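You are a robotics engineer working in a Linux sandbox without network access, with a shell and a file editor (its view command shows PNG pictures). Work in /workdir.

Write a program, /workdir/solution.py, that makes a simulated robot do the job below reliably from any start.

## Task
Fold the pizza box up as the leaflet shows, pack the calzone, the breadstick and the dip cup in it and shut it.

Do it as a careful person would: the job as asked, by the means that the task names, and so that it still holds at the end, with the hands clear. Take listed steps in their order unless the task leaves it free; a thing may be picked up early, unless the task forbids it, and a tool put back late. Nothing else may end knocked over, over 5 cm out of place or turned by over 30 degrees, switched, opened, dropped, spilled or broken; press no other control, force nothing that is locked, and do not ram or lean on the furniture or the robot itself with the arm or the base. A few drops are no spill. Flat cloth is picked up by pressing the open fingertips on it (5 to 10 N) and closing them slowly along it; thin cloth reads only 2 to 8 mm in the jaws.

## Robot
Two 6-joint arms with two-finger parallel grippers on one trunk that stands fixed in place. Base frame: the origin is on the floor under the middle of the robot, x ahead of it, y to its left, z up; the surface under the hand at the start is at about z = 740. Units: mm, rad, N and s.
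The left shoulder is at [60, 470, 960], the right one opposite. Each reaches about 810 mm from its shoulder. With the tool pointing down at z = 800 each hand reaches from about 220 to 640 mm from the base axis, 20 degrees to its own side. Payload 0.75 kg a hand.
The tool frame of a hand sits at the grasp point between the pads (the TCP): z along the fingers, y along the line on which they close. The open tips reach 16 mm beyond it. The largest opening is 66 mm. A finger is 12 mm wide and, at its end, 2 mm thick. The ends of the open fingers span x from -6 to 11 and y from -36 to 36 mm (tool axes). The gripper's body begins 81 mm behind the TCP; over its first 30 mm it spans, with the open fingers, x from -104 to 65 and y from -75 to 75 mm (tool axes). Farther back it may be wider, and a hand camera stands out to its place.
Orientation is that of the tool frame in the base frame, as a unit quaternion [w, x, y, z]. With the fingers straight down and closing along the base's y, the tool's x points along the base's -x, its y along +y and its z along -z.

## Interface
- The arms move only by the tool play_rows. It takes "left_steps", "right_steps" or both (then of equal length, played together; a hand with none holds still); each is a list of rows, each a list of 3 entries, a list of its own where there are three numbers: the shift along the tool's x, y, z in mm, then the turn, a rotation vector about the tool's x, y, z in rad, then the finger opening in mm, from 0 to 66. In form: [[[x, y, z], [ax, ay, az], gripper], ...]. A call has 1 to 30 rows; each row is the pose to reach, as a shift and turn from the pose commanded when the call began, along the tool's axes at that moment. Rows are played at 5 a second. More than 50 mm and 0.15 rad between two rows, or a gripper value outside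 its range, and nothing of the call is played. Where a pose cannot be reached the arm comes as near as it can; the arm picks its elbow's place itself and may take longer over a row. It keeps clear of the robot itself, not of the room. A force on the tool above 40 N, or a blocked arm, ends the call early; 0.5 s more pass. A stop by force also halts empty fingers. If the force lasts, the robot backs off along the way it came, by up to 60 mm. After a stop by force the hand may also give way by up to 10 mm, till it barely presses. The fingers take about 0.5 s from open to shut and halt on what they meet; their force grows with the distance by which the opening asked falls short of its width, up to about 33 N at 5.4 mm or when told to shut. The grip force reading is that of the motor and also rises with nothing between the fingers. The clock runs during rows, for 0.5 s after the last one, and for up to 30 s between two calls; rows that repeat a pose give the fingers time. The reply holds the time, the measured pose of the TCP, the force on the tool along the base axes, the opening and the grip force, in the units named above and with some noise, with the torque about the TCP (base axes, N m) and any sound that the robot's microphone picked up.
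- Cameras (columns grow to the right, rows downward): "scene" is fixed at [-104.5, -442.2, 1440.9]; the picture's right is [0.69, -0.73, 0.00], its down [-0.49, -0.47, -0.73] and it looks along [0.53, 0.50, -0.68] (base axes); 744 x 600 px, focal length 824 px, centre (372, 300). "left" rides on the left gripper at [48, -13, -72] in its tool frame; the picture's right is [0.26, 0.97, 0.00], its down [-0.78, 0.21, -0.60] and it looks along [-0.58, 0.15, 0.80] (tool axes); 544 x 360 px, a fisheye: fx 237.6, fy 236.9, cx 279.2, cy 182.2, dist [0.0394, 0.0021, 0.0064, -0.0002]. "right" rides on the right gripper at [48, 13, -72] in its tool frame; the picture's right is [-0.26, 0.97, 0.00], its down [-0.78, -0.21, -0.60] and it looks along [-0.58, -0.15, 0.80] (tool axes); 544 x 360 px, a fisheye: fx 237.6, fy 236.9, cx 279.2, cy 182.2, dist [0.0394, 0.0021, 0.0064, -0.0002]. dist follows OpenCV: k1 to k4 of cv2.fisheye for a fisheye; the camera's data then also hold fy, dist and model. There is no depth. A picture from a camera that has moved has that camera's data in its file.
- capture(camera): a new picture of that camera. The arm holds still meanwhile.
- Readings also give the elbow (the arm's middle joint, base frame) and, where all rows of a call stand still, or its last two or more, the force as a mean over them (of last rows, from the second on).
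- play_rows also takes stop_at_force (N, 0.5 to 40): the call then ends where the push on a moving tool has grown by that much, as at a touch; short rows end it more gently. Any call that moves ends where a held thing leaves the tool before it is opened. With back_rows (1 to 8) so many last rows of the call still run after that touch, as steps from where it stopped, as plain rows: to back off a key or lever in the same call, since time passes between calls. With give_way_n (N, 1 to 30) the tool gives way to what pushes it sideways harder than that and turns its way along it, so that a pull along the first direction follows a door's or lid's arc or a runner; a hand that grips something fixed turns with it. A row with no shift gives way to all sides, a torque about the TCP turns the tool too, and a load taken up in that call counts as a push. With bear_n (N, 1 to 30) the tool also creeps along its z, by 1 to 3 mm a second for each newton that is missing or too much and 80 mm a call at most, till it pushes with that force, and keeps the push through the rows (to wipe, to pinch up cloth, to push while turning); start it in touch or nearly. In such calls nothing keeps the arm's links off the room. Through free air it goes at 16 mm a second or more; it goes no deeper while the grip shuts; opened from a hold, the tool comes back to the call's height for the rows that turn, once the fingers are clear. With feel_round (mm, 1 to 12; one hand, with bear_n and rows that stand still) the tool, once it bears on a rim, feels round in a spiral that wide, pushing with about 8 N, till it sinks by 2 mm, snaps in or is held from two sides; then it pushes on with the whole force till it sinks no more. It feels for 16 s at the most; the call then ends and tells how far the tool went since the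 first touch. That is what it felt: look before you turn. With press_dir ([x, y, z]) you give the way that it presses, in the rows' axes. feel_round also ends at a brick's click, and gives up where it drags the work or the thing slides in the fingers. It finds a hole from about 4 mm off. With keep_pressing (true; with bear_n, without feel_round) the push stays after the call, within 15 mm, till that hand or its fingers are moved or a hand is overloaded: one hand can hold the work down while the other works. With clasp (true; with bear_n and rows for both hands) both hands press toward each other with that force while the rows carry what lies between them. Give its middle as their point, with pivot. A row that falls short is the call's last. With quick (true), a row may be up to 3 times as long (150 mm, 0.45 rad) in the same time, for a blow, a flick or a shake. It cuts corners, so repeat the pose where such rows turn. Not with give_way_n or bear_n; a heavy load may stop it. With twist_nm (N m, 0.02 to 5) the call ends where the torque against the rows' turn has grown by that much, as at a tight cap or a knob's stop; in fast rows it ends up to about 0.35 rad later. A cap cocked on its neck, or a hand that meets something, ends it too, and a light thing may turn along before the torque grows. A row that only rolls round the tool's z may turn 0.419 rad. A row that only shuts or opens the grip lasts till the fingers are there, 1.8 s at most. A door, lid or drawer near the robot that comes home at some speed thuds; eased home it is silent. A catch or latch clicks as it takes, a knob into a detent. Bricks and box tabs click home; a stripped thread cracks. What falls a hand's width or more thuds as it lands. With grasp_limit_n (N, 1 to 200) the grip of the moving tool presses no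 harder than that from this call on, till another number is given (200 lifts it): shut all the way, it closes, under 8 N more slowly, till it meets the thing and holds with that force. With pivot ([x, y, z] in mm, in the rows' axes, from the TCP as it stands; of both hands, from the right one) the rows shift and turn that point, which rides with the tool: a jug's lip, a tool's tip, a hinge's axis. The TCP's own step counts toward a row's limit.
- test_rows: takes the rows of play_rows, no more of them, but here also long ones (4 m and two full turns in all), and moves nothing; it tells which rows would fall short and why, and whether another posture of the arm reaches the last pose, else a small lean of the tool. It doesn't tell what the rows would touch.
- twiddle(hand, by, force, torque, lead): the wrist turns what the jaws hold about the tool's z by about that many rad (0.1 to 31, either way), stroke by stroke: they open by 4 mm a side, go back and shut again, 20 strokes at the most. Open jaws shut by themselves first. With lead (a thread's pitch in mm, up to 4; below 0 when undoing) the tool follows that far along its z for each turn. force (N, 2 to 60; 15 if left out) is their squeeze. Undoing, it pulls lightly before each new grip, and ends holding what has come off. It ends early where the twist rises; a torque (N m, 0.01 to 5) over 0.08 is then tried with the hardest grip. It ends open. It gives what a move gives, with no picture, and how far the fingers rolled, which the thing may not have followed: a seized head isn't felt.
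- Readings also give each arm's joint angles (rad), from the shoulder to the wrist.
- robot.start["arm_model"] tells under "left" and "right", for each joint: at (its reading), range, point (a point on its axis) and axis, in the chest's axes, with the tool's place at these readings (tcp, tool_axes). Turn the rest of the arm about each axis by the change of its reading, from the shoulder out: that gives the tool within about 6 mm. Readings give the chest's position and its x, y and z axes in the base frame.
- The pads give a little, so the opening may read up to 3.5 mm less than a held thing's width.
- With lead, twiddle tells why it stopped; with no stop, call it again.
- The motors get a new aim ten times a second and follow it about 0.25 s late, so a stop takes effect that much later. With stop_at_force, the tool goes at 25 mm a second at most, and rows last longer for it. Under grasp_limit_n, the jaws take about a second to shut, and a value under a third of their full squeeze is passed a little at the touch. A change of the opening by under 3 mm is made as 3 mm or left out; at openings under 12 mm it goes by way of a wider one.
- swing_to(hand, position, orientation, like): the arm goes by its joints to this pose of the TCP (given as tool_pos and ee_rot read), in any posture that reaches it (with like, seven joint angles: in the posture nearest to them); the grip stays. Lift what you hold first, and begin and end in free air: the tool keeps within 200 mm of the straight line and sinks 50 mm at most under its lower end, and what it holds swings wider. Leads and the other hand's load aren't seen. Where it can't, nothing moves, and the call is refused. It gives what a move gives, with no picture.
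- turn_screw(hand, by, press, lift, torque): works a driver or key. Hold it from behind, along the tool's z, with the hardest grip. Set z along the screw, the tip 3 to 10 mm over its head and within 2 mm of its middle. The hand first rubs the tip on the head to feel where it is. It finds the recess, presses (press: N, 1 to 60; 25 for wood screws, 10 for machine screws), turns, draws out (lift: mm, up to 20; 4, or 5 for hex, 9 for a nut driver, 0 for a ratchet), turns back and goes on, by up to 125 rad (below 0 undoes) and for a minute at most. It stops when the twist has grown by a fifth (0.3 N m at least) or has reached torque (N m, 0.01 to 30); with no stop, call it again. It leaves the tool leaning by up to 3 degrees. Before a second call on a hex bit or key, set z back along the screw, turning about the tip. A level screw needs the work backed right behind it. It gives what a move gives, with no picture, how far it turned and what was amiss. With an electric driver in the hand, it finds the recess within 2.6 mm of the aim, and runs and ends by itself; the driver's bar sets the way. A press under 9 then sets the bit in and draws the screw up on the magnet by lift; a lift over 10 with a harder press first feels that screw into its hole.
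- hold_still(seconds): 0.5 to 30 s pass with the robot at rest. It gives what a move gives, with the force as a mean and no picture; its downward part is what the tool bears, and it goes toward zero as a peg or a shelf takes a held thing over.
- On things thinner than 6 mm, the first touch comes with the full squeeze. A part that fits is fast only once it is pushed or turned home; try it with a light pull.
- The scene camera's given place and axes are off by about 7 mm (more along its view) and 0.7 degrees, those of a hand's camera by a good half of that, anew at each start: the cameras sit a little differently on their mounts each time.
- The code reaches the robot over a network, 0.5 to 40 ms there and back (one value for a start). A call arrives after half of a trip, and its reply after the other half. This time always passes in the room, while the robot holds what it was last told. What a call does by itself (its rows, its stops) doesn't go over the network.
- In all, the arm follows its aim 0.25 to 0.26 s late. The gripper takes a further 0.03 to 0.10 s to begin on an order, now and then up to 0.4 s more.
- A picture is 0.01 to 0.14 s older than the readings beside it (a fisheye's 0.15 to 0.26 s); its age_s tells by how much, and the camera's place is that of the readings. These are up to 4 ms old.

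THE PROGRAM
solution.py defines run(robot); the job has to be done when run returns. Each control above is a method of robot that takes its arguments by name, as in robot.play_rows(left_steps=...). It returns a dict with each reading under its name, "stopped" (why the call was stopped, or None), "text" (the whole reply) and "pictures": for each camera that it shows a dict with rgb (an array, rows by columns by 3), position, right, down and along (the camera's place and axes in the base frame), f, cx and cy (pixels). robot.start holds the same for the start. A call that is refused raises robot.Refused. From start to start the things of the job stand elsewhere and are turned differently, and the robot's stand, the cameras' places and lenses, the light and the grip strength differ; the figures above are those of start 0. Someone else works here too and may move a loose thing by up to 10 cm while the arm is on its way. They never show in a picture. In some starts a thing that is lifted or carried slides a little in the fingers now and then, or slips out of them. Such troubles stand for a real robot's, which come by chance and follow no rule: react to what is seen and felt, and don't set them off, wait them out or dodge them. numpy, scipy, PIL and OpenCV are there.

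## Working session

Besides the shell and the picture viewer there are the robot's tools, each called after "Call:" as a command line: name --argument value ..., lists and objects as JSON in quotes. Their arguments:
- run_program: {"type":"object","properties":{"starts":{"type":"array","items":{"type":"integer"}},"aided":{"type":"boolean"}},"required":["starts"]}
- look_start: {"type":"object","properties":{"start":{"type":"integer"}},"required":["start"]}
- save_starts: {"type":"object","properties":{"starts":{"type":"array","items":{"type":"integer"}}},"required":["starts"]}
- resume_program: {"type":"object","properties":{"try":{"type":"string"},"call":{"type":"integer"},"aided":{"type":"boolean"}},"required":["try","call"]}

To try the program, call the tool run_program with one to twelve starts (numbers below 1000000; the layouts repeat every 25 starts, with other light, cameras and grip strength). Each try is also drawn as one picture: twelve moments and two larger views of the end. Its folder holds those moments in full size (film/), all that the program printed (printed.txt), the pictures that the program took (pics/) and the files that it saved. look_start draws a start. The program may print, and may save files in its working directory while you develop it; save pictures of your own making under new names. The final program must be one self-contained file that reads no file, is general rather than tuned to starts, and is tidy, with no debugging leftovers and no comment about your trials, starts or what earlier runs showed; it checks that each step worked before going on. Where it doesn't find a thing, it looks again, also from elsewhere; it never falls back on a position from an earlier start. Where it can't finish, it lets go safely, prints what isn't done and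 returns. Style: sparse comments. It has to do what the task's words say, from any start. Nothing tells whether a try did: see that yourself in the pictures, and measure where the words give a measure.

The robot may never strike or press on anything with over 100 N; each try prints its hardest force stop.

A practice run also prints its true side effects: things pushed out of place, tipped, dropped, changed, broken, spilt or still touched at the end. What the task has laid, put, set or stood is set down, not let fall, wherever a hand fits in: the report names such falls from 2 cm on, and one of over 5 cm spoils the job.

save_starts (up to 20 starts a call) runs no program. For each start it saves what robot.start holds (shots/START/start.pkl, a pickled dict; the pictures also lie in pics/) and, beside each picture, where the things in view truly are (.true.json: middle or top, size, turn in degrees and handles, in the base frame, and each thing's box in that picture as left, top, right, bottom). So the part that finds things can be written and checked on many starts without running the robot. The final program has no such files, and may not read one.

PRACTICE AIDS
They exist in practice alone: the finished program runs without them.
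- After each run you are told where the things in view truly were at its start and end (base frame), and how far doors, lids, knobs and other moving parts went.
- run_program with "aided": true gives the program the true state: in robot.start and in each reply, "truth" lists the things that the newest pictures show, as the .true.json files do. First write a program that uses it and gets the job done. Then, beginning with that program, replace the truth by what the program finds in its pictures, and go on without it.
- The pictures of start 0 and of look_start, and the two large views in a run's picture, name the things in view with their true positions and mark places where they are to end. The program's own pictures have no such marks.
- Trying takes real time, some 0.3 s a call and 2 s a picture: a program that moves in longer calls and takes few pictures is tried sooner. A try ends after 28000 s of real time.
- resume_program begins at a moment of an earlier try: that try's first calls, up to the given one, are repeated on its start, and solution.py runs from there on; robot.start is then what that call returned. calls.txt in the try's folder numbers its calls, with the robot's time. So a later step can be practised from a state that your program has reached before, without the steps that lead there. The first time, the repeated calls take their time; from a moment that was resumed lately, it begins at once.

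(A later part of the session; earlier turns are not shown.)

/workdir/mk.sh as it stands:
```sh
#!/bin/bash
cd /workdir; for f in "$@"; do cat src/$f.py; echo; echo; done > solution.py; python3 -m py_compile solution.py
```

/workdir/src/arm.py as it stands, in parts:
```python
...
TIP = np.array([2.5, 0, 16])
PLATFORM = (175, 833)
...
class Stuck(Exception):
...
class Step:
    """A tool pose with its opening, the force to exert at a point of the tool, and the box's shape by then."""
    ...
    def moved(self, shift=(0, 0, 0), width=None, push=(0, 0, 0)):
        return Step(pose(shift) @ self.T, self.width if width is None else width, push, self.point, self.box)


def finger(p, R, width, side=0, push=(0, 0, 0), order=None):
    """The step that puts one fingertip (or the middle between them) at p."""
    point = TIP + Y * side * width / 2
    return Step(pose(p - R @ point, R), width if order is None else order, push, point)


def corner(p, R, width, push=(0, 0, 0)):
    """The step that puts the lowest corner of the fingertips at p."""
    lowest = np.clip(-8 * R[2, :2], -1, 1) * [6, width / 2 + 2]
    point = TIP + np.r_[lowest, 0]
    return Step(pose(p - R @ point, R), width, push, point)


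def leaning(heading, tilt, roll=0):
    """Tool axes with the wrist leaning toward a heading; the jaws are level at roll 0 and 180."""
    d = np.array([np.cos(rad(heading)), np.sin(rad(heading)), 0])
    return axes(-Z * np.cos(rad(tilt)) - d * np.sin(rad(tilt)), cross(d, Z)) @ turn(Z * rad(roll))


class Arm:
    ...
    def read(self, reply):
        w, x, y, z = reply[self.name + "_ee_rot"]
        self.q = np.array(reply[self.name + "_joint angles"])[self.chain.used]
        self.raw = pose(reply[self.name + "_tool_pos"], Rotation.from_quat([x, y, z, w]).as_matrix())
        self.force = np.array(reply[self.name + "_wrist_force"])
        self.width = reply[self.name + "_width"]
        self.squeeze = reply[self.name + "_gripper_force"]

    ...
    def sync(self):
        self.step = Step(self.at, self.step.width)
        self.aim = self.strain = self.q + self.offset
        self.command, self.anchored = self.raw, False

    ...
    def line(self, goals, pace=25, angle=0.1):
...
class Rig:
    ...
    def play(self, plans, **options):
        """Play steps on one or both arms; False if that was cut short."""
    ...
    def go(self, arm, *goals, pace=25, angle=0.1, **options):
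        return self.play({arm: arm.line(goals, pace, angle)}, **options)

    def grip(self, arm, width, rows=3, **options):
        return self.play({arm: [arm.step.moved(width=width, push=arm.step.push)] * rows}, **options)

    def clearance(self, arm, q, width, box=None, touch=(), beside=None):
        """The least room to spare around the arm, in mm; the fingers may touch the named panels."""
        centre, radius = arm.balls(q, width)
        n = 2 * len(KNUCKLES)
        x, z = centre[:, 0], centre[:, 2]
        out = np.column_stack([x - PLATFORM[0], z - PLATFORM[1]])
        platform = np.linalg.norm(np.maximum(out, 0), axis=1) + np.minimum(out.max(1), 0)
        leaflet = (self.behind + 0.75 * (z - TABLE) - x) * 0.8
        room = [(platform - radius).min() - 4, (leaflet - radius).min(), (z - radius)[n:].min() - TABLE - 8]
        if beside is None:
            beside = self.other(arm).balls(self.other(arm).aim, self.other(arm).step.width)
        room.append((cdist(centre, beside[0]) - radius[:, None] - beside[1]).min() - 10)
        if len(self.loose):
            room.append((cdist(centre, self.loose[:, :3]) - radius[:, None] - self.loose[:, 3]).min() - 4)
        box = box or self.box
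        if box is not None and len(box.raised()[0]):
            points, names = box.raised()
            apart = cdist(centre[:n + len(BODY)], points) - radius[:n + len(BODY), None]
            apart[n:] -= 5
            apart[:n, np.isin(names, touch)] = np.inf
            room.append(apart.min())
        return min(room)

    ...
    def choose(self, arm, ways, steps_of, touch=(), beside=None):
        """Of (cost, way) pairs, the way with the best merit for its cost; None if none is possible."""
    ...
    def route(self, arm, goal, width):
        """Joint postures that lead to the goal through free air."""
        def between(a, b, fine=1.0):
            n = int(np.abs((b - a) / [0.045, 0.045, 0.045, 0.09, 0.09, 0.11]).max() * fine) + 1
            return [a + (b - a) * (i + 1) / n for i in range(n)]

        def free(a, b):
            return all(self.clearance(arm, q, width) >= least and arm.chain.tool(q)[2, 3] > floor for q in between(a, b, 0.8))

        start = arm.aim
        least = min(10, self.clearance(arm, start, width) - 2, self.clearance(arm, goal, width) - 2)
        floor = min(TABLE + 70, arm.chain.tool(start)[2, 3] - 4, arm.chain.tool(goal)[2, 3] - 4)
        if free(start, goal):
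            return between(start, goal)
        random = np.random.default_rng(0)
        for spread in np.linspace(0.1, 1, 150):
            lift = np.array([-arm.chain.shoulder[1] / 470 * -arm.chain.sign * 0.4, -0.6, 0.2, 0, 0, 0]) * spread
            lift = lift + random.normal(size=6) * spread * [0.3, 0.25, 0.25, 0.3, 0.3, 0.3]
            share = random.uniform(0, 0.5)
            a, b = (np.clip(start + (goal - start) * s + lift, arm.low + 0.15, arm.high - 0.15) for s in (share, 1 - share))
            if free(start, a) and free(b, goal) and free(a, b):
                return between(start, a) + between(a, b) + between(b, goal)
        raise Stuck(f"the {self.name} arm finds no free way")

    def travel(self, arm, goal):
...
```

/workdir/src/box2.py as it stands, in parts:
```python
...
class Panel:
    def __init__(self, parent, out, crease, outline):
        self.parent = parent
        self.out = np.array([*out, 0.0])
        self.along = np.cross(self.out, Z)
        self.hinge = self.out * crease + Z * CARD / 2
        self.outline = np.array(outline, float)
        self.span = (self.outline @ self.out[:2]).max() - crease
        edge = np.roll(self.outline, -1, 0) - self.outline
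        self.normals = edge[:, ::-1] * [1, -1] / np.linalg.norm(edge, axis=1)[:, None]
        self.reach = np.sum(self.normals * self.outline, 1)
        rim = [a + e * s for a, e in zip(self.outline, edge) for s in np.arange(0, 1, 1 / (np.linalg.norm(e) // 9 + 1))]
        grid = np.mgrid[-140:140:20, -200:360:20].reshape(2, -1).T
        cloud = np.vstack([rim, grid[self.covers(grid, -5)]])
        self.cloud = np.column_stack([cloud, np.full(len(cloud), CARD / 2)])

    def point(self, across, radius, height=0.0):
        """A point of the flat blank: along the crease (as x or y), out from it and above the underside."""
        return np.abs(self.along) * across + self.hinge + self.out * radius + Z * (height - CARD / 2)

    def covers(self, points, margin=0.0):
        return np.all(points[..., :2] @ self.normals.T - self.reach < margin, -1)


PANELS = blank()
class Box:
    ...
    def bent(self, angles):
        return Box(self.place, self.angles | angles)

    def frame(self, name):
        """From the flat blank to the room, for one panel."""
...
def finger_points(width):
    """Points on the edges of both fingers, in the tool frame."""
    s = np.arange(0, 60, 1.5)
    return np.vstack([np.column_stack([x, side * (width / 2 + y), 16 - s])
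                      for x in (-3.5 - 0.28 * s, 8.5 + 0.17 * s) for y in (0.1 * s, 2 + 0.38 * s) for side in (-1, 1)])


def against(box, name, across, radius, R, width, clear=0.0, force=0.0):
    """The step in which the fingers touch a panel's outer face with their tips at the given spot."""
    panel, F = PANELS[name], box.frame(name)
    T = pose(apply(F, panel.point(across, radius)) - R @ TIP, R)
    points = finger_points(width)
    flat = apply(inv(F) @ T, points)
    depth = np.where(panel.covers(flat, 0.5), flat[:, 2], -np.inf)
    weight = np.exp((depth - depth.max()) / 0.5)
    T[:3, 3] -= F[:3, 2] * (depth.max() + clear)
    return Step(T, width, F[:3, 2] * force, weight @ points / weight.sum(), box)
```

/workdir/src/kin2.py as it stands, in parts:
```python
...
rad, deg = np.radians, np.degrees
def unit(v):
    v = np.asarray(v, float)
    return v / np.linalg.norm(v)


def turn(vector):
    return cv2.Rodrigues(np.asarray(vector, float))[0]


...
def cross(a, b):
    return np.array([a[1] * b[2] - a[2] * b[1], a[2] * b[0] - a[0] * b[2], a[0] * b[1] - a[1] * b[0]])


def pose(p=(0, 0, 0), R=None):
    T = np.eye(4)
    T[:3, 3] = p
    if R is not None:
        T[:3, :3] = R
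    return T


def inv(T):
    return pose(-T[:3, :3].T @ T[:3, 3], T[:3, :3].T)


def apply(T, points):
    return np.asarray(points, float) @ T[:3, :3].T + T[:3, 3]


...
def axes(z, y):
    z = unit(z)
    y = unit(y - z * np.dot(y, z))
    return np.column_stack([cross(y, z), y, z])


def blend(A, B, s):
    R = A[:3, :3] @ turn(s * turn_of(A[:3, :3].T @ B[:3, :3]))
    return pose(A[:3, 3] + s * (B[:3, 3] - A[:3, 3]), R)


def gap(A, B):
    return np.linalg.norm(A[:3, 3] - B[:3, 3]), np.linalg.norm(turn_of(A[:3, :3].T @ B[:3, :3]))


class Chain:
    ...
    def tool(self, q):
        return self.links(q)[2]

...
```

```bash
cd /workdir; python3 - <<'E'
s=open('src/arm.py').read()
s=s.replace('''            lift = np.array([-arm.chain.shoulder[1] / 470 * -arm.chain.sign * 0.4, -0.6, 0.2, 0, 0, 0]) * spread
            lift = lift + random.normal(size=6) * spread * [0.3, 0.25, 0.25, 0.3, 0.3, 0.3]
''','''            lift = spread * random.normal([-0.3, -0.5, 0.1, 0, 0, 0], [0.3, 0.25, 0.25, 0.3, 0.3, 0.3])
''')
open('src/arm.py','w').write(s)
s=open('src/box2.py').read()
i=s.index('def against(')
s=s[:i]+'''def against(box, name, across, radius, R, width=0, clear=0.0, torque=0.0):
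    """The step in which the fingers touch a panel's outer face, with their tips at the given spot."""
    panel, F = PANELS[name], box.frame(name)
    T = pose(apply(F, panel.point(across, radius)) - R @ TIP, R)
    points = finger_points(width)
    flat = apply(inv(F) @ T, points)
    depth = np.where(panel.covers(flat, 0.5), flat[:, 2], -np.inf)
    weight = np.exp((depth - depth.max()) / 0.5)
    weight /= weight.sum()
    T[:3, 3] -= F[:3, 2] * (depth.max() + clear)
    lever = max((weight @ flat - panel.hinge) @ panel.out, 20)
    return Step(T, width, F[:3, 2] * torque / lever, weight @ points, box)
'''
s=s.replace('''        edge = np.roll(self.outline, -1, 0) - self.outline
''','''        self.length = np.ptp(self.outline @ self.along[:2])
        edge = np.roll(self.outline, -1, 0) - self.outline
''')
open('src/box2.py','w').write(s)
E
cat > src/dev.py <<'E'
np.set_printoptions(suppress=True, precision=1, linewidth=200)
TRUE_NAMES = {"front wall": "front", "wall top": "top", "inner wall": "inner", "back wall": "back", "lid flap": "flap"}


class Eyes(Rig):
    def __init__(self, robot):
        self.things, self._old = {}, set()
        super().__init__(robot)
        self.left.offset = np.array([-1, .6, -.7, 1.8, 3.3, -2.2]) * 0.01
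        self.right.offset = np.array([1.3, .3, 0, -2.8, -.4, -.4]) * 0.01
        self.note(robot.start)
        for arm in (self.left, self.right):
            arm.sync(); arm.step.width = arm.width
        self.behind = 590

    def take(self, r):
        super().take(r)
        self.note(r)
        odd = {key: v for key, v in r.items() if " " in key and not any(w in key for w in ("joint angles", "chest", "allow a turn", "stops so far"))}
        odd.update({key: v for key, v in r.items() if "sound" in key or "hear" in key})
        if odd: print("ODD", str(odd)[:200])

    def note(self, r):
        self.things.update({t["name"].replace("pizza box", "").strip(): t for t in r.get("truth", [])})

    def true_box(self):
        b = self.things[""]
        return Box(pose([b["centre"][0], b["centre"][1], 740], turn(Z * rad(b["yaw"]))),
                   {TRUE_NAMES.get(n, n).replace("left", "near").replace("right", "far").replace("lid wing", "wing"): t["now"] for n, t in self.things.items() if "now" in t})

    def look(self, camera="scene"):
        self.note(self.robot.capture(camera=camera))
        self.box = self.true_box()
        self.loose = np.array([[*t["centre"], 20 if n == "breadstick" else 30] for n, t in self.things.items() if n in ("calzone", "breadstick", "dip cup")]).reshape(-1, 4)

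    def truth(self):
        b = self.things[""]
        s = ["".join(w[0] for w in n.split()).replace("fl", "fl") + "=%.0f" % t["now"] for n, t in self.things.items() if "now" in t]
        old, self._old = self._old, set(s)
        return f"{b['centre']} {b['yaw']} {b['tilt'] or ''}".replace(".0", "") + " " + " ".join(x for x in s if x not in old and not (not old and x[-2:] in ("=0", "-0")))

    def show(self, h, tag=""):
        s = h.step
        print(tag, h.name[0], "e", (apply(h.at, s.point) - apply(s.T, s.point)).round(), "F", h.force.round(), "w", h.width, round(h.squeeze), self.truth())
E
cat > src/ops.py <<'E'
def crease_torque(name, angle):
    return PANELS[name].length * (1.1 + 0.016 * angle)


def leans(headings, tilts, rolls=(0, 90, 180, 270)):
    return [(tilt, heading, leaning(heading, tilt, roll))
            for tilt in tilts for heading in headings for roll in (rolls if tilt else rolls[:1])]


class Pinch:
    """Poses in which one finger stands just inside a crease while the other bears on the panel's edge."""

    def __init__(self, box, name, across, lean, side):
        panel = PANELS[name]
        self.box, self.name, self.side = box, name, side
        self.out = box.place[:3, :3] @ panel.out
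        self.foot = apply(box.place, panel.point(across, -4, 2 + 6 * abs(np.sin(rad(lean)))))
        self.upright = turn(self.out * rad(lean)) @ axes(-Z, -side * self.out)

    def step(self, tilt, width, press=0, z=0, order=None, share=0, shove=0):
        R = turn(cross(self.out, Z) * rad(tilt)) @ self.upright
        step = finger(self.foot + Z * z, R, width, self.side, -Z * press - self.out * shove, order)
        step.point = step.point - Y * self.side * width * share
        return step

    def follow(self, arm):
        self.foot[:2] = apply(arm.at, TIP + Y * self.side * arm.width / 2)[:2]


class Folder(Eyes):
    def yaw(self):
        return deg(np.arctan2(self.box.place[1, 0], self.box.place[0, 0]))

    def plan(self, arm, ways, steps_of, what, touch=()):
        way = self.choose(arm, ways, steps_of, touch)
        if way is None:
            raise Stuck(f"the {arm.name} arm finds no way to {what}")
        return way

    def park(self, arm):
        side = np.sign(arm.chain.shoulder[1])
        self.travel(arm, Step(pose([330, side * 440, 960], axes(-Z, Y)), 40))

    def rise(self, arm, height=70):
        step = arm.step
        self.go(arm, step.moved(), step.moved(Z * height))

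    def press_ways(self, arm, spots):
        toward = -90 * arm.chain.sign + self.yaw()
        return [(cost + abs(heading - toward) / 150 + abs(tilt - 44) / 60, (spot, R))
                for cost, spot in spots for tilt, heading, R in leans(toward + np.arange(-45, 46, 15), (20, 32, 44, 50))]

    def hold(self, arm, spots, press=22):
        def steps(way):
            step = corner(apply(self.box.place, [*way[0], 2]), way[1], 6)
            return [step.moved(Z * 80), step]

        above, step = steps(self.plan(arm, self.press_ways(arm, spots), steps, "hold the box"))
        self.travel(arm, above)
        self.go(arm, step.moved(Z * 10))
        self.go(arm, step, step.moved(push=-Z * press), pace=5)
        self.show(arm, "hold")

    def sweep(self, arm, name, top, spots, radii):
        """Push a standing panel over to the given angle with the shut fingers."""
        box, first = self.box, self.box.angles[name]
        last = max(first, 0.6 * (top - 16))

        def at(way, angle, clear=0, load=0):
            return against(box.bent({name: angle}), name, *way, clear=clear, torque=load * crease_torque(name, angle))

        def steps(way):
            start, end = at(way, first, 12), at(way, last, 14)
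            return [start.moved(Z * 65), start, at(way, (first + top) / 2), at(way, top), end, end.moved(Z * 65)]

        ways = [(cost + tilt / 120 + abs(radius - radii[0]) / 60, (across, radius, R)) for cost, across in spots for radius in radii
                for tilt, _, R in leans(self.yaw() + np.arange(0, 360, 30), (0, 15, 28, 40), (0, 90, 180, 270))]
        way = self.plan(arm, ways, steps, f"fold the {name}", [name])
        above, start, _, _, end, away = steps(way)
        self.travel(arm, above)
        angles = np.linspace(first, top, int((top - first) / 20) + 2)
        self.go(arm, start, *[at(way, a, load=min(1, (a - first) / 25)) for a in angles], pace=12)
        self.show(arm, f"{name} {way[:2]} {way[2][:, 2].round(2)}")
        self.go(arm, *[at(way, a, load=0.3) for a in np.linspace(top, last, 5)[1:-1]], end, away, pace=20)
        self.look(arm.name)
        self.show(arm, "end")

    def pinch(self, arm, name, spots, stages=7, tilt=50, last=45, press=22, force=14, V=0):
        """Fold a flat panel up with one hand."""
        show = self.show if V else lambda *a: None
        span = PANELS[name].span
        wide = min(span + 11, 65)
        low = -deg(3.4 / wide)

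        def steps(way):
            at = Pinch(self.box, name, *way).step
            return [at(low, wide, z=70), at(low, wide), at(tilt / 2, wide), at(tilt, span)]

        ways = [(cost + abs(lean) / 25, (across, lean, side)) for cost, across in spots for lean in (0, -7, 7, -14, 14) for side in (1, -1)]
        way = self.plan(arm, ways, steps, f"lift the {name}", [name])
        pinch = Pinch(self.box, name, *way)
        at = pinch.step
        self.travel(arm, at(low, wide, z=70))
        self.go(arm, at(low, wide, z=15), at(low, wide, z=5))
        self.go(arm, at(low, wide, share=0.5), at(low, wide, 16, share=0.5), pace=10); show(arm, 'press')
        self.play({arm: [at(low, span + 5, 16, order=0, share=0.5)] * 4 + [at(low, span + 5, press, order=0, share=0.15, shove=4)] * 2}, grasp_limit_n=6); show(arm, 'sq')
        rest = 0
        for stage in range(stages):
            width = arm.width
            done = width < 14
            phi = last if done else tilt
            self.go(arm, at(6, width, press, order=0, shove=4), at(phi, width, press, order=0, shove=4), angle=0.12, grasp_limit_n=force); show(arm, 'tilt')
            if done or stage == stages - 1:
                break
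            if arm.width < 14: print("slipped"); break
            pinch.follow(arm)
            rest = 0.6 * (rest + phi - 16)
            guess = span * np.cos(rad(rest)) + 2
            self.go(arm, at(phi, arm.width, 12, order=0), at(phi, wide, 12), at(phi, wide, 12), at(0, wide, 12), at(0, guess + 2, 16), at(0, guess, press), angle=0.12); show(arm, 'back')
            self.grip(arm, guess - 14, 4); show(arm, 'probe')
            if arm.width < guess - 11:
                self.play({arm: [at(0, w, 14, order=0) for w in np.linspace(arm.width, 4, 4)]}); show(arm, 'slide')
            pinch.follow(arm)
        self.show(arm, f'{name} {way} stages {stage + 1}')
        pinch.follow(arm)
        if done:
            self.go(arm, at(phi, width, 12, order=0), at(phi / 2, 14, 12), at(0, 40, 12), at(0, 40), at(0, 40, z=75))
        else:
            self.go(arm, at(phi, arm.width, 12, order=0), at(phi, wide, 12), at(phi, wide, 12), at(0, wide, 12), at(0, wide), at(0, wide, z=75), angle=0.12)
        self.look(arm.name)

    def drag(self, goal, spots, press=14):
        """Slide the box to a place with the fingertips of both hands."""
        start, plans = self.box.place, {}
        for arm in (self.left, self.right):
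            def steps(way):
                first = corner(apply(start, [*way[0], 2]), way[1], 6)
                last = corner(apply(goal, [*way[0], 2]), way[1], 6)
                first.box, last.box = self.box, Box(goal, self.box.angles)
                return [first.moved(Z * 70), first, last, last.moved(Z * 70)]

            above, first, last, _ = steps(self.plan(arm, self.press_ways(arm, spots[arm.name]), steps, "slide the box"))
            self.travel(arm, above)
            plans[arm] = first, last
        self.play({arm: arm.line([first.moved(Z * 8)]) for arm, (first, _) in plans.items()})
        self.play({arm: arm.line([first, first.moved(push=-Z * press)], 4) for arm, (first, _) in plans.items()})
        n = int(max(gap(first.T, last.T)[0] for first, last in plans.values()) / 8) + 2
        paths = {}
        for arm, (first, last) in plans.items():
            spot = apply(inv(start) @ first.T, first.point)
            points = [apply(blend(start, goal, s), spot) for s in np.linspace(0, 1, n)]
            push = press * (0.5 * unit(points[-1] - points[0] + 1e-6) - Z)
            paths[arm] = [first.moved(p - points[0], push=push) for p in points]
        self.play(paths)
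        self.show(self.left, "drag"); self.show(self.right, "drag")
        self.play({arm: arm.line([arm.step.moved(), arm.step.moved(Z * 70)]) for arm in plans})
        self.look("left")

    def walls(self):
        L, R = self.left, self.right
        for name in ("near side", "far side"):
            self.pinch(L, name, [(abs(a) / 200, a) for a in (0, 30, 55, -30)])
        self.hold(R, [(0, (0, -70)), (0.3, (0, -110))])
        for name in ("near side", "far side"):
            self.sweep(L, name, 137, [(abs(a - 10) / 200, a) for a in (10, 40, 65)], (40,))
        for name, s in (("near back ear", -1), ("far back ear", 1)):
            self.sweep(L, name, 150, [(0, s * 114)], (42, 34))
        self.rise(R, 30)
        self.hold(R, [(0, (0, -135)), (0.2, (0, -165))])
        for name, s in (("near front ear", -1), ("far front ear", 1)):
            self.sweep(L, name, 150, [(0, s * 114)], (42, 34))
        for name in ("near side", "far side"):
            self.sweep(L, name, 95, [(abs(a + 40) / 200, a) for a in (-40, -10, 20)], (38,))
        self.rise(R)
        self.park(R)
E
cat > src/e14.py <<'E'
def run(robot):
    import time
    g = Folder(robot); L, R = g.left, g.right
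    g.look()
    for i in range(2):
        g.drag(pose([378, 188, 740]), {"left": [(0, (0, 200)), (0.2, (0, 120))], "right": [(0, (0, -120)), (0.2, (0, -170))]})
        if np.linalg.norm(g.box.place[:2, 3] - [378, 188]) < 8: break
    g.park(R)
    g.walls()
    g.pinch(L, "inner", [(0, 0)], stages=1, tilt=44)
    g.look(); g.show(L); print(time.process_time())
E
./mk.sh kin2 arm box2 dev ops e14
```

```text
(no output)
```

Call:
run_program --starts '[0]' --aided true

```text
start 0: the program crashed; ended at 112 s after 51 calls; force stops 1, the hardest at 40 N; side effects: wp box right side is still touched; picture: runs/030_start0/film.png
truly, at the start (base frame, mm): pizza box middle [416.0, 110.0, 741.0], turned 11.0 degrees; calzone middle [398.0, -261.0, 761.0], turned -55.0 degrees; pizza box inside top [416.0, 111.0, 743.0], turned 11.0 degrees; breadstick middle [474.0, -222.0, 760.0], turned -68.0 degrees; dip cup middle [545.0, -185.0, 762.0], turned -52.0 degrees; pizza box left side middle [306.0, 88.0, 741.0], turned to 0.0 degrees (shut 90.0, open 0.0); pizza box left front ear middle [329.0, -27.0, 741.0], turned to -0.0 degrees (shut 90.0, open 0.0); pizza box front wall middle [439.0, -5.0, 741.0], turned to -0.0 degrees (shut 90.0, open 0.0); pizza box wall top middle [445.0, -34.0, 741.0], turned to -0.0 degrees (shut 90.0, open 0.0); serving board middle [474.0, -222.0, 745.0], turned -62.0 degrees; pizza box left back ear middle [284.0, 202.0, 741.0], turned to 0.0 degrees (shut 90.0, open 0.0); pizza box inner wall middle [450.0, -62.0, 741.0], turned to 0.0 degrees (shut 90.0, open 0.0); pizza box back wall middle [394.0, 225.0, 741.0], turned to -0.0 degrees (shut 90.0, open 0.0); pizza box right side middle [526.0, 132.0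, 741.0], turned to 0.0 degrees (shut 90.0, open 0.0); pizza box right front ear middle [549.0, 16.0, 741.0], turned to -0.0 degrees (shut 90.0, open 0.0); pizza box right back ear middle [503.0, 246.0, 741.0], turned to 0.0 degrees (shut 90.0, open 0.0)
truly, at the end (base frame, mm): pizza box middle [357.0, 198.0, 742.0], turned -1.0 degrees; calzone middle [398.0, -261.0, 761.0], turned -55.0 degrees; pizza box inside top [357.0, 200.0, 743.0], turned -1.0 degrees; breadstick middle [474.0, -222.0, 760.0], turned -68.0 degrees; dip cup middle [545.0, -185.0, 762.0], turned -52.0 degrees; pizza box right side middle [438.0, 197.0, 767.0], turned to 103.7 degrees (shut 90.0, open 0.0); pizza box right front ear middle [436.0, 79.0, 767.0], turned to 0.1 degrees (shut 90.0, open 0.0); pizza box right back ear middle [439.0, 314.0, 767.0], turned to 0.0 degrees (shut 90.0, open 0.0); pizza box front wall middle [356.0, 81.0, 742.0], turned to 0.0 degrees (shut 90.0, open 0.0); pizza box back wall middle [359.0, 315.0, 742.0], turned to -0.0 degrees (shut 90.0, open 0.0); pizza box wall top middle [355.0, 52.0, 742.0], turned to 0.1 degrees (shut 90.0, open 0.0); pizza box left side middle [260.0, 199.0, 765.0], turned to 63.9 degrees (shut 90.0, open 0.0); pizza box inner wall middle [355.0, 23.0, 742.0], turned to -0.0 degrees (shut 90.0, open 0.0); pizza box left front ear middle [258.0, 82.0, 764.0], turned to 0.0 degrees (shut 90.0, open 0.0); pizza box left back ear middle [261.0, 316.0, 764.0], turned to -0.0 degrees (shut 90.0, open 0.0); pizza box right lid wing middle [462.0, 429.0, 742.0], turned to 0.3 degrees (shut 90.0, open 0.0)
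truly, parts that move: pizza box left side turns from 90 (shut) to 0 (open) degrees: 0 at the start, 0 to 121.9 on the way, 63.9 at the end; pizza box left front ear turns from 90 (shut) to 0 (open) degrees: -0 at the start, -0 to -0 on the way, 0 at the end; pizza box front wall turns from 90 (shut) to 0 (open) degrees: -0 at the start, -0 to 0.1 on the way, 0 at the end; pizza box wall top turns from 90 (shut) to 0 (open) degrees: -0 at the start, -0 to 0.2 on the way, 0.1 at the end; pizza box left back ear turns from 90 (shut) to 0 (open) degrees: 0 at the start, 0 to 0 on the way, -0 at the end; pizza box inner wall turns from 90 (shut) to 0 (open) degrees: 0 at the start, 0 to 0 on the way, -0 at the end; pizza box back wall turns from 90 (shut) to 0 (open) degrees: -0 at the start, -0 to -0 on the way, -0 at the end; pizza box right side turns from 90 (shut) to 0 (open) degrees: 0 at the start, 0 to 116.4 on the way, 103.7 at the end
drag l e [-0. -0.  0.] F [-6. -8. 20.] w 6.2 0 [390, 178, 742] 3  
drag r e [14. -8. -1.] F [  2. -11.  18.] w 5.7 0 [390, 178, 742] 3  
drag l e [-0. -2.  0.] F [-2. -8. 18.] w 6.2 0 [381, 185, 742] 1  fw=-0
drag r e [-2. -2. -0.] F [11.  3.  5.] w 5.4 0 [381, 185, 742] 1  
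ODD {'left_mean force': [-2.68, 3.06, 25.7], 'right_mean force': [2.98, 0.41, -0.74]}
ODD {'left_mean force': [-2.82, 3.22, 22.28], 'right_mean force': [2.36, 0.86, -0.66], 'stopped in row 1 (left hand)': 'the force on the tool passed its limit at 40 N (the readings are from after the stop
slipped
near side (0, 0, 1) stages 3 l e [ 8.  5. -9.] F [-6.  6.  4.] w 11.3 4 [372, 189, 742] 0  ls=122 fw=0
ODD {'left_mean force': [5.37, -3.57, 12.45], 'right_mean force': [-0.5, -0.47, -0.16]}
ODD {'left_mean force': [1.92, -1.94, 12.25], 'right_mean force': [-0.14, -0.08, -0.18]}
ODD {'left_mean force': [1.18, -2.09, 14.17], 'right_mean force': [-0.24, -0.09, 0.01]}
far side (0, 0, -1) stages 4 l e [-0.  0.  3.] F [ 2.  0. 31.] w 12.2 13 [357, 198, 741] 0  ls=64 lbe=-0 iw=-0 bw=0 rs=116
ODD {'stopped in row 5 (left hand)': 'the held thing left the tool; the commanded pose is now the measured one'}
Traceback (most recent call last):
  File "solution.py", line 719, in run
    g.walls()
    ~~~~~~~^^
  File "solution.py", line 696, in walls
    self.hold(R, [(0, (0, -70)), (0.3, (0, -110))])
    ~~~~~~~~~^^^^^^^^^^^^^^^^^^^^^^^^^^^^^^^^^^^^^^
  File "solution.py", line 591, in hold
    above, step = steps(self.plan(arm, self.press_ways(arm, spots), steps, "hold the box"))
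                        ~~~~~~~~~^^^^^^^^^^^^^^^^^^^^^^^^^^^^^^^^^^^^^^^^^^^^^^^^^^^^^^^^^
  File "solution.py", line 570, in plan
    raise Stuck(f"the {arm.name} arm finds no way to {what}")
<run_path>.Stuck: the right arm finds no way to hold the box
```

```bash
cd /workdir; python3 - <<'E'
s=open('src/dev.py').read()
s=s.replace('"stops so far"))}','"stops so far", "mean force"))}')
open('src/dev.py','w').write(s)
s=open('src/ops.py').read()
i=s.index('    def pinch(self'); j=s.index('    def drag(self')
s=s[:i]+'''    def pinch(self, arm, name, spots, stages=7, tilt=52, last=46, press=18, force=14, V=0):
        """Fold a flat panel up with one hand."""
        show = self.show if V else lambda *a: None
        span = PANELS[name].span
        wide = min(span + 11, 65)
        low = -deg(3.4 / wide)

        def steps(way):
            at = Pinch(self.box, name, *way).step
            return [at(low, wide, z=70), at(low, wide), at(tilt / 2, wide), at(tilt, span)]

        ways = [(cost + abs(lean) / 25, (across, lean, side)) for cost, across in spots for lean in (0, -7, 7, -14, 14) for side in (1, -1)]
        way = self.plan(arm, ways, steps, f"lift the {name}", [name])
        pinch = Pinch(self.box, name, *way)
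        at = pinch.step
        self.travel(arm, at(low, wide, z=70))
        self.go(arm, at(low, wide, z=15), at(low, wide, z=5))
        self.go(arm, at(low, wide, share=0.5), at(low, wide, 14, share=0.5), pace=10); show(arm, 'press')
        self.play({arm: [at(low, span + 5, 14, order=0, share=0.5)] * 4 + [at(low, span + 5, press, order=0, share=0.15, shove=4)] * 2}, grasp_limit_n=6); show(arm, 'sq')
        rest = 0
        for stage in range(stages):
            width = arm.width
            done = width < 14
            phi = last if done else tilt
            self.go(arm, at(6, width, press, order=0, shove=4), at(phi, width, press, order=0, shove=4), angle=0.12, grasp_limit_n=force + 8 * done); show(arm, 'tilt')
            width = arm.width
            if done or stage == stages - 1 or width < 14:
                break
            rest = 0.6 * (rest + phi - 16)
            guess = span * np.cos(rad(rest)) + 2
            self.play({arm: [at(phi, width + 4, 12)]})
            self.go(arm, at(phi - 10, wide, 12), at(0, wide, 12), at(0, guess + 2, 14), angle=0.12); show(arm, 'back')
            self.play({arm: [at(0, guess, press, order=0)] * 5}); show(arm, 'probe')
            if arm.width < guess - 9:
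                self.play({arm: [at(0, w, 14, order=0) for w in np.linspace(arm.width, 4, 4)]}); show(arm, 'slide')
        self.show(arm, f'{name} {way} stages {stage + 1}')
        self.play({arm: [at(phi, width + 4, 12)]})
        self.go(arm, at(phi - 15, width + 12, 10), at(0, wide, 10), at(0, wide), at(0, wide, z=75), angle=0.12)
        self.look(arm.name); show(arm, 'end')

'''+s[j:]
open('src/ops.py','w').write(s)
E
cat > src/e14.py <<'E'
def run(robot):
    g = Folder(robot); L, R = g.left, g.right
    g.look()
    for name in ("near side", "far side"):
        g.pinch(L, name, [(abs(a) / 200, a) for a in (0, 30, 55, -30)], V=1)
E
./mk.sh kin2 arm box2 dev ops e14; sed -n 1,24p runs/030_start0/calls.txt | tr '\n' ';'
```

```text
1 0.1 s capture;2 0.8 s swing_to;3 7.4 s play_rows;4 8.2 s play_rows;5 8.9 s swing_to;6 13.5 s play_rows;7 14.7 s play_rows;8 16.6 s play_rows;9 19.9 s play_rows;10 21.7 s play_rows;11 21.7 s capture;12 22.7 s play_rows;13 23.6 s play_rows;14 24.8 s play_rows;15 26.5 s play_rows;16 27.9 s play_rows;17 29.6 s play_rows;18 29.7 s capture;19 35.0 s play_rows;20 41.0 s play_rows;21 42.4 s play_rows;22 43.7 s play_rows;23 46.0 s play_rows;24 48.3 s play_rows;
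```

Call:
resume_program --try "runs/030_start0" --call 19 --aided true

```text
start 0: the program ran to its end; ended at 88 s after 27 calls; force stops 0; side effects: none; picture: runs/031_start0/film.png
truly, at the start (base frame, mm): pizza box middle [416.0, 110.0, 741.0], turned 11.0 degrees; calzone middle [398.0, -261.0, 761.0], turned -55.0 degrees; pizza box inside top [416.0, 111.0, 743.0], turned 11.0 degrees; breadstick middle [474.0, -222.0, 760.0], turned -68.0 degrees; dip cup middle [545.0, -185.0, 762.0], turned -52.0 degrees; pizza box left side middle [306.0, 88.0, 741.0], turned to 0.0 degrees (shut 90.0, open 0.0); pizza box left front ear middle [329.0, -27.0, 741.0], turned to -0.0 degrees (shut 90.0, open 0.0); pizza box front wall middle [439.0, -5.0, 741.0], turned to -0.0 degrees (shut 90.0, open 0.0); pizza box wall top middle [445.0, -34.0, 741.0], turned to -0.0 degrees (shut 90.0, open 0.0); serving board middle [474.0, -222.0, 745.0], turned -62.0 degrees; pizza box left back ear middle [284.0, 202.0, 741.0], turned to 0.0 degrees (shut 90.0, open 0.0); pizza box inner wall middle [450.0, -62.0, 741.0], turned to 0.0 degrees (shut 90.0, open 0.0); pizza box back wall middle [394.0, 225.0, 741.0], turned to -0.0 degrees (shut 90.0, open 0.0); pizza box right side middle [526.0, 132.0, 741.0], turned to 0.0 degrees (shut 90.0, open 0.0); pizza box right front ear middle [549.0, 16.0, 741.0], turned to -0.0 degrees (shut 90.0, open 0.0); pizza box right back ear middle [503.0, 246.0, 741.0], turned to 0.0 degrees (shut 90.0, open 0.0)
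truly, at the end (base frame, mm): pizza box middle [381.0, 186.0, 742.0], turned 1.0 degrees; calzone middle [398.0, -261.0, 761.0], turned -55.0 degrees; pizza box inside top [381.0, 188.0, 743.0], turned 1.0 degrees; breadstick middle [474.0, -222.0, 760.0], turned -68.0 degrees; dip cup middle [545.0, -185.0, 762.0], turned -52.0 degrees; pizza box right side middle [493.0, 189.0, 741.0], turned to -0.0 degrees (shut 90.0, open 0.0); pizza box right front ear middle [495.0, 71.0, 742.0], turned to 0.5 degrees (shut 90.0, open 0.0); pizza box right back ear middle [490.0, 306.0, 742.0], turned to 0.6 degrees (shut 90.0, open 0.0); leaflet middle [703.0, 181.0, 873.0], turned -93.0 degrees; pizza box front wall middle [383.0, 69.0, 742.0], turned to 0.1 degrees (shut 90.0, open 0.0); pizza box back wall middle [378.0, 303.0, 742.0], turned to -0.0 degrees (shut 90.0, open 0.0); pizza box wall top middle [384.0, 40.0, 742.0], turned to 0.1 degrees (shut 90.0, open 0.0); pizza box inner wall middle [385.0, 12.0, 742.0], turned to -0.0 degrees (shut 90.0, open 0.0); pizza box left side middle [281.0, 184.0, 763.0], turned to 58.3 degrees (shut 90.0, open 0.0); pizza box right lid wing middle [477.0, 421.0, 742.0], turned to 0.1 degrees (shut 90.0, open 0.0); pizza box left front ear middle [284.0, 66.0, 763.0], turned to 0.0 degrees (shut 90.0, open 0.0)
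truly, parts that move: pizza box left side turns from 90 (shut) to 0 (open) degrees: 0 at the start, 0 to 112.4 on the way, 58.3 at the end; pizza box left front ear turns from 90 (shut) to 0 (open) degrees: -0 at the start, -0 to -0 on the way, 0 at the end; pizza box front wall turns from 90 (shut) to 0 (open) degrees: -0 at the start, -0 to 0.5 on the way, 0.1 at the end; pizza box wall top turns from 90 (shut) to 0 (open) degrees: -0 at the start, -0 to 0.2 on the way, 0.1 at the end; pizza box left back ear turns from 90 (shut) to 0 (open) degrees: 0 at the start, 0 to 0 on the way, 0 at the end; pizza box inner wall turns from 90 (shut) to 0 (open) degrees: 0 at the start, 0 to 0 on the way, -0 at the end; pizza box back wall turns from 90 (shut) to 0 (open) degrees: -0 at the start, -0 to -0 on the way, -0 at the end; pizza box right side turns from 90 (shut) to 0 (open) degrees: 0 at the start, 0 to 0.5 on the way, -0 at the end
press l e [-0.  1.  0.] F [ 1. -0. 23.] w 62.1 0 [381, 185, 742] 1  
sq l e [-3.  1. -0.] F [-8.  3. 24.] w 52.4 7 [381, 185, 741] 1  bw=0
tilt l e [-6.  0. -1.] F [-13.   7.  24.] w 47.5 13 [382, 185, 741] 1  ls=55
back l e [-5. -1. -0.] F [-8.  6. 21.] w 52.1 0 [384, 185, 741] 1  ls=23 iw=-0 rfe=-0
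probe l e [-3. -1. -0.] F [-7.  5. 24.] w 45.1 13 [383, 184, 741] 1  rfe=0
tilt l e [-4. -0.  0.] F [-12.   6.  25.] w 42.9 12 [383, 184, 741] 1  ls=76
back l e [-5. -1. -0.] F [-7.  4. 21.] w 47.8 0 [384, 184, 741] 1  ls=35
probe l e [ 3. -1. -0.] F [ 0.  0. 16.] w 27.0 6 [382, 184, 741] 1  ls=54
slide l e [-5. -1. -0.] F [-6.  4. 19.] w 2.2 33 [382, 184, 741] 1  ls=87
tilt l e [ 4. -3.  5.] F [-12.   6.  30.] w 14.9 20 [395, 183, 741] 2  ls=112
near side (0, 0, 1) stages 3 l e [ 4. -3.  5.] F [-12.   6.  30.] w 14.9 20 [395, 183, 741] 2  
end l e [ 1.  1. -1.] F [-0. -0. -6.] w 62.4 0 [389, 186, 742] 1  bw=-0 ls=58
press l e [ 1.  2. -0.] F [ 3. -1. 20.] w 61.6 0 [389, 186, 742] 1  
sq l e [ 0.  2. -0.] F [ 8. -2. 10.] w 48.1 12 [390, 186, 741] 1  bw=0 rs=-0
tilt l e [-13.   4. -17.] F [ 3. -2.  5.] w 0.0 0 [385, 187, 741] 1  rs=0
far side (0, 0, -1) stages 1 l e [-13.   4. -17.] F [ 3. -2.  5.] w 0.0 0 [385, 187, 741] 1  
end l e [-2. -0. -1.] F [ 2. -2. -6.] w 61.8 0 [381, 186, 742] 1  bw=-0 rbe=1 rs=-0
```

```bash
cd /workdir; cat > src/e14.py <<'E'
def run(robot):
    g = Folder(robot); L, R = g.left, g.right
    g.look()
    for name, side in (("near side", 1), ("far side", -1), ("far side", 1)):
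        p = Pinch(g.box, name, 0, 0, side); at = p.step
        g.travel(L, at(0, 62, z=70))
        for tilt in (-9, -6, -4, -2, 0, 3):
            z = max(0, -62 * np.sin(rad(tilt)) - 3); sh = np.clip(0.5 - (tilt + 3) / 6, 0, 1)
            g.go(L, at(tilt, 62, z=z + 8))
            g.go(L, at(tilt, 62, z=z, share=sh), at(tilt, 62, 14, z=z, share=sh), pace=5)
            print(name, side, tilt, "A", apply(inv(g.box.place) @ L.at, TIP + Y * side * L.width / 2), "B", apply(inv(g.box.place) @ L.at, TIP - Y * side * L.width / 2), L.force)
        g.rise(L)
E
./mk.sh kin2 arm box2 dev ops e14
```

```text
(no output)
```

Call:
resume_program --try "runs/030_start0" --call 19 --aided true

```text
start 0: the program ran to its end; ended at 106 s after 45 calls; force stops 0; side effects: none; picture: runs/032_start0/film.png
truly, at the start (base frame, mm): pizza box middle [416.0, 110.0, 741.0], turned 11.0 degrees; calzone middle [398.0, -261.0, 761.0], turned -55.0 degrees; pizza box inside top [416.0, 111.0, 743.0], turned 11.0 degrees; breadstick middle [474.0, -222.0, 760.0], turned -68.0 degrees; dip cup middle [545.0, -185.0, 762.0], turned -52.0 degrees; pizza box left side middle [306.0, 88.0, 741.0], turned to 0.0 degrees (shut 90.0, open 0.0); pizza box left front ear middle [329.0, -27.0, 741.0], turned to -0.0 degrees (shut 90.0, open 0.0); pizza box front wall middle [439.0, -5.0, 741.0], turned to -0.0 degrees (shut 90.0, open 0.0); pizza box wall top middle [445.0, -34.0, 741.0], turned to -0.0 degrees (shut 90.0, open 0.0); serving board middle [474.0, -222.0, 745.0], turned -62.0 degrees; pizza box left back ear middle [284.0, 202.0, 741.0], turned to 0.0 degrees (shut 90.0, open 0.0); pizza box inner wall middle [450.0, -62.0, 741.0], turned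 to 0.0 degrees (shut 90.0, open 0.0); pizza box back wall middle [394.0, 225.0, 741.0], turned to -0.0 degrees (shut 90.0, open 0.0); pizza box right side middle [526.0, 132.0, 741.0], turned to 0.0 degrees (shut 90.0, open 0.0); pizza box right front ear middle [549.0, 16.0, 741.0], turned to -0.0 degrees (shut 90.0, open 0.0); pizza box right back ear middle [503.0, 246.0, 741.0], turned to 0.0 degrees (shut 90.0, open 0.0)
truly, at the end (base frame, mm): pizza box middle [378.0, 188.0, 742.0], turned 1.0 degrees; calzone middle [398.0, -261.0, 761.0], turned -55.0 degrees; pizza box inside top [378.0, 189.0, 743.0], turned 1.0 degrees; breadstick middle [474.0, -222.0, 760.0], turned -68.0 degrees; dip cup middle [545.0, -185.0, 762.0], turned -52.0 degrees; pizza box right side middle [490.0, 190.0, 742.0], turned to 0.0 degrees (shut 90.0, open 0.0); pizza box right front ear middle [492.0, 72.0, 742.0], turned to 0.0 degrees (shut 90.0, open 0.0); pizza box right back ear middle [488.0, 306.0, 742.0], turned to 0.0 degrees (shut 90.0, open 0.0); pizza box front wall middle [380.0, 70.0, 742.0], turned to 0.0 degrees (shut 90.0, open 0.0); pizza box back wall middle [376.0, 305.0, 742.0], turned to -0.0 degrees (shut 90.0, open 0.0); leaflet middle [703.0, 181.0, 873.0], turned -93.0 degrees; pizza box wall top middle [380.0, 41.0, 742.0], turned to 0.2 degrees (shut 90.0, open 0.0); pizza box inner wall middle [381.0, 13.0, 742.0], turned to 0.0 degrees (shut 90.0, open 0.0); pizza box left side middle [266.0, 186.0, 742.0], turned to 0.0 degrees (shut 90.0, open 0.0); pizza box right lid wing middle [476.0, 422.0, 742.0], turned to 0.1 degrees (shut 90.0, open 0.0); pizza box lid middle [374.0, 417.0, 741.0], turned to 0.0 degrees (shut 90.0, open 0.0)
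truly, parts that move: pizza box left side turns from 90 (shut) to 0 (open) degrees: 0 at the start, 0 to 0 on the way, 0 at the end; pizza box left front ear turns from 90 (shut) to 0 (open) degrees: -0 at the start, -0 to -0 on the way, 0 at the end; pizza box front wall turns from 90 (shut) to 0 (open) degrees: -0 at the start, -0 to -0 on the way, 0 at the end; pizza box wall top turns from 90 (shut) to 0 (open) degrees: -0 at the start, -0 to 0.2 on the way, 0.2 at the end; pizza box left back ear turns from 90 (shut) to 0 (open) degrees: 0 at the start, 0 to 0 on the way, 0 at the end; pizza box inner wall turns from 90 (shut) to 0 (open) degrees: 0 at the start, 0 to 0 on the way, 0 at the end; pizza box back wall turns from 90 (shut) to 0 (open) degrees: -0 at the start, -0 to -0 on the way, -0 at the end; pizza box right side turns from 90 (shut) to 0 (open) degrees: 0 at the start, 0 to 0 on the way, 0 at the end
ODD {'left hand out of reach, approached as far as the arm can': "row 3 (row 3: the arm would meet the robot's body; short by 4.0 mm and 0.017 rad)"}
ODD {'left hand out of reach, approached as far as the arm can': "row 2 (row 2: the arm would meet the robot's body; short by 6.0 mm and 0.017 rad)"}
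near side 1 -9 A [-83.8   1.   18.8] B [-145.2    1.3    9.7] [0.4 0.2 3.7]
near side 1 -6 A [-81.2  -3.4   6. ] B [-143.    -3.4   -0.9] [-1.7  0.1 13.1]
near side 1 -4 A [-81.   -0.4   3.5] B [-143.2   -0.7   -1.2] [-2.2  3.  19.8]
near side 1 -2 A [-81.6  -2.6   1.7] B [-143.6   -2.7   -0.7] [-2.5  2.  16.8]
near side 1 0 A [-81.2  -3.5   1.7] B [-143.6   -3.4    1.4] [-1.4  2.3 13.6]
near side 1 3 A [-81.9  -2.4   1.7] B [-144.    -2.5    4.7] [ 0.1  0.3 16.3]
far side -1 -9 A [82.5 -0.5  8.4] B [143.3  -0.4  -1.4] [-8.4  5.1 17. ]
far side -1 -6 A [81.8  1.7  4.9] B [143.2   2.   -1.7] [-7.2  4.5 18.1]
far side -1 -4 A [82.7  1.   2.4] B [144.4   1.3  -1.6] [-1.7  1.5 18.2]
far side -1 -2 A [80.7  1.5  1.1] B [143.    1.6  -1.3] [ 1.1 -0.7 19.5]
far side -1 0 A [82.3  1.3  0.9] B [144.7   1.3   1.1] [ 1.4  0.6 19.2]
far side -1 3 A [82.6  1.3  1.1] B [144.6   1.4   4.5] [ 1.7 -0.9 18. ]
far side 1 -9 A [82.3 -0.3  8.3] B [143.1  -0.4  -1.5] [-9.4  5.5 17.7]
far side 1 -6 A [81.9  2.   5.1] B [143.1   2.2  -1.6] [-3.   2.8 19.9]
far side 1 -4 A [82.8  1.4  2.3] B [144.8   1.5  -1.7] [-6.9  4.2 18.4]
far side 1 -2 A [82.3  0.9  0.8] B [144.7   1.1  -1.3] [ 5.5 -2.2 18.7]
far side 1 0 A [82.5  0.8  1. ] B [144.9   0.9   1.2] [ 4.4 -2.2 19.6]
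far side 1 3 A [82.6  1.2  1.4] B [144.6   1.4   4.8] [ 5.6 -3.7 18.3]
```

```bash
cd /workdir
python3 - <<'E'
s=open('src/ops.py').read()
i=s.index('    def pinch(self'); j=s.index('    def drag(self')
s=s[:i]+'''    def pinch(self, arm, name, spots, stages=2, tilt=52, press=18, force=14, V=0):
        """Fold a flat panel up with one hand."""
        show = self.show if V else lambda *a: None
        span = PANELS[name].span + Pinch.DEPTH
        wide = span + 5
        low = -deg(2.7 / wide)

        def steps(way):
            at = Pinch(self.box, name, *way).step
            return [at(low, wide, z=70), at(low, wide), at(tilt / 2, wide), at(tilt, span - 12)]

        ways = [(cost + abs(lean) / 25, (across, lean, side)) for cost, across in spots for lean in (0, -7, 7, -14, 14) for side in (1, -1)]
        way = self.plan(arm, ways, steps, f"lift the {name}", [name])
        pinch = Pinch(self.box, name, *way)
        at = pinch.step
        self.travel(arm, at(low, wide, z=70))
        self.go(arm, at(low, wide, z=15), at(low, wide, z=5))
        self.go(arm, at(low, wide, share=0.4), at(low, wide, 14, share=0.4), pace=10); show(arm, 'press')
        self.play({arm: [at(low, span - 1, press, order=0, share=0.3, shove=5)] * 6}, grasp_limit_n=7); show(arm, 'sq')
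        rest = 0
        for stage in range(stages):
            width = arm.width
            self.go(arm, at(6, width - 1, press, order=0, shove=5), at(tilt, width - 5, press, order=0, shove=5), angle=0.12, grasp_limit_n=force); show(arm, 'tilt')
            self.play({arm: [at(tilt, arm.width + 4, 12)]})
            self.go(arm, at(tilt - 10, wide, 12), at(0, wide, 12), angle=0.12); show(arm, 'back')
            if stage == stages - 1:
                break
            rest = 0.6 * (rest + tilt - 12)
            guess = Pinch.DEPTH + PANELS[name].span * np.cos(rad(rest)) - 2
            self.play({arm: [at(0, guess, press, order=0, shove=3)] * 6}); show(arm, 'probe')
        self.go(arm, at(0, wide), at(0, wide, z=75))
        self.look(arm.name); self.show(arm, f'{name} {way}')

'''+s[j:]
s=s.replace('''    def __init__(self, box, name, across, lean, side):
''','''    DEPTH = 8

    def __init__(self, box, name, across, lean, side):
''').replace("panel.point(across, -4, 2 +","panel.point(across, -self.DEPTH, 1.5 +")
s=s.replace('''    def sweep(self, arm, name, top, spots, radii):''','''    def sweep(self, arm, name, top, spots, overlaps=(13,)):''')
s=s.replace('''            return against(box.bent({name: angle}), name, *way, clear=clear, torque=load * crease_torque(name, angle))
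''','''            across, overlap, R = way
            radius = PANELS[name].span - overlap * (np.cos(rad(max(0, 110 - angle))) if "ear" not in name else 1)
            step = against(box.bent({name: angle}), name, across, radius, R, torque=load * crease_torque(name, angle))
            back = -step.box.frame(name)[:3, 2]
            return step.moved(clear * unit(back * [1, 1, 0]), push=step.push)
''').replace('''(cost + tilt / 120 + abs(radius - radii[0]) / 60, (across, radius, R)) for cost, across in spots for radius in radii''','''(cost + tilt / 120 + abs(overlap - overlaps[0]) / 60, (across, overlap, R)) for cost, across in spots for overlap in overlaps''')
s=s.replace("for a in (10, 40, 65)], (40,))","for a in (10, 40, 65)])").replace("(42, 34)","(17, 25)").replace("for a in (-40, -10, 20)], (38,))","for a in (-40, -10, 20)])")
s=s.replace("for a in (0, 30, 55, -30)])","for a in (0, 30, 55, -30)], V=1)")
open('src/ops.py','w').write(s)
s=open('src/arm.py').read()
s=s.replace('''        out = np.column_stack([x - PLATFORM[0], z - PLATFORM[1]])
''','''        read = min(0, arm.chain.tool(q - arm.offset)[0, 3] - centre[n:n + 2, 0].mean() - 97 * arm.chain.tool(q)[0, 2])
        out = np.column_stack([x + read - PLATFORM[0], z - PLATFORM[1]])
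''') if 0 else s
open('src/arm.py','w').write(s)
E
cat > src/e14.py <<'E'
def run(robot):
    import time
    g = Folder(robot); L, R = g.left, g.right
    g.look()
    g.walls()
    g.pinch(L, "inner", [(0, 0)], stages=1, tilt=44, V=1)
    g.look(); g.show(L); print(time.process_time())
E
./mk.sh kin2 arm box2 dev ops e14
```

```text
(no output)
```

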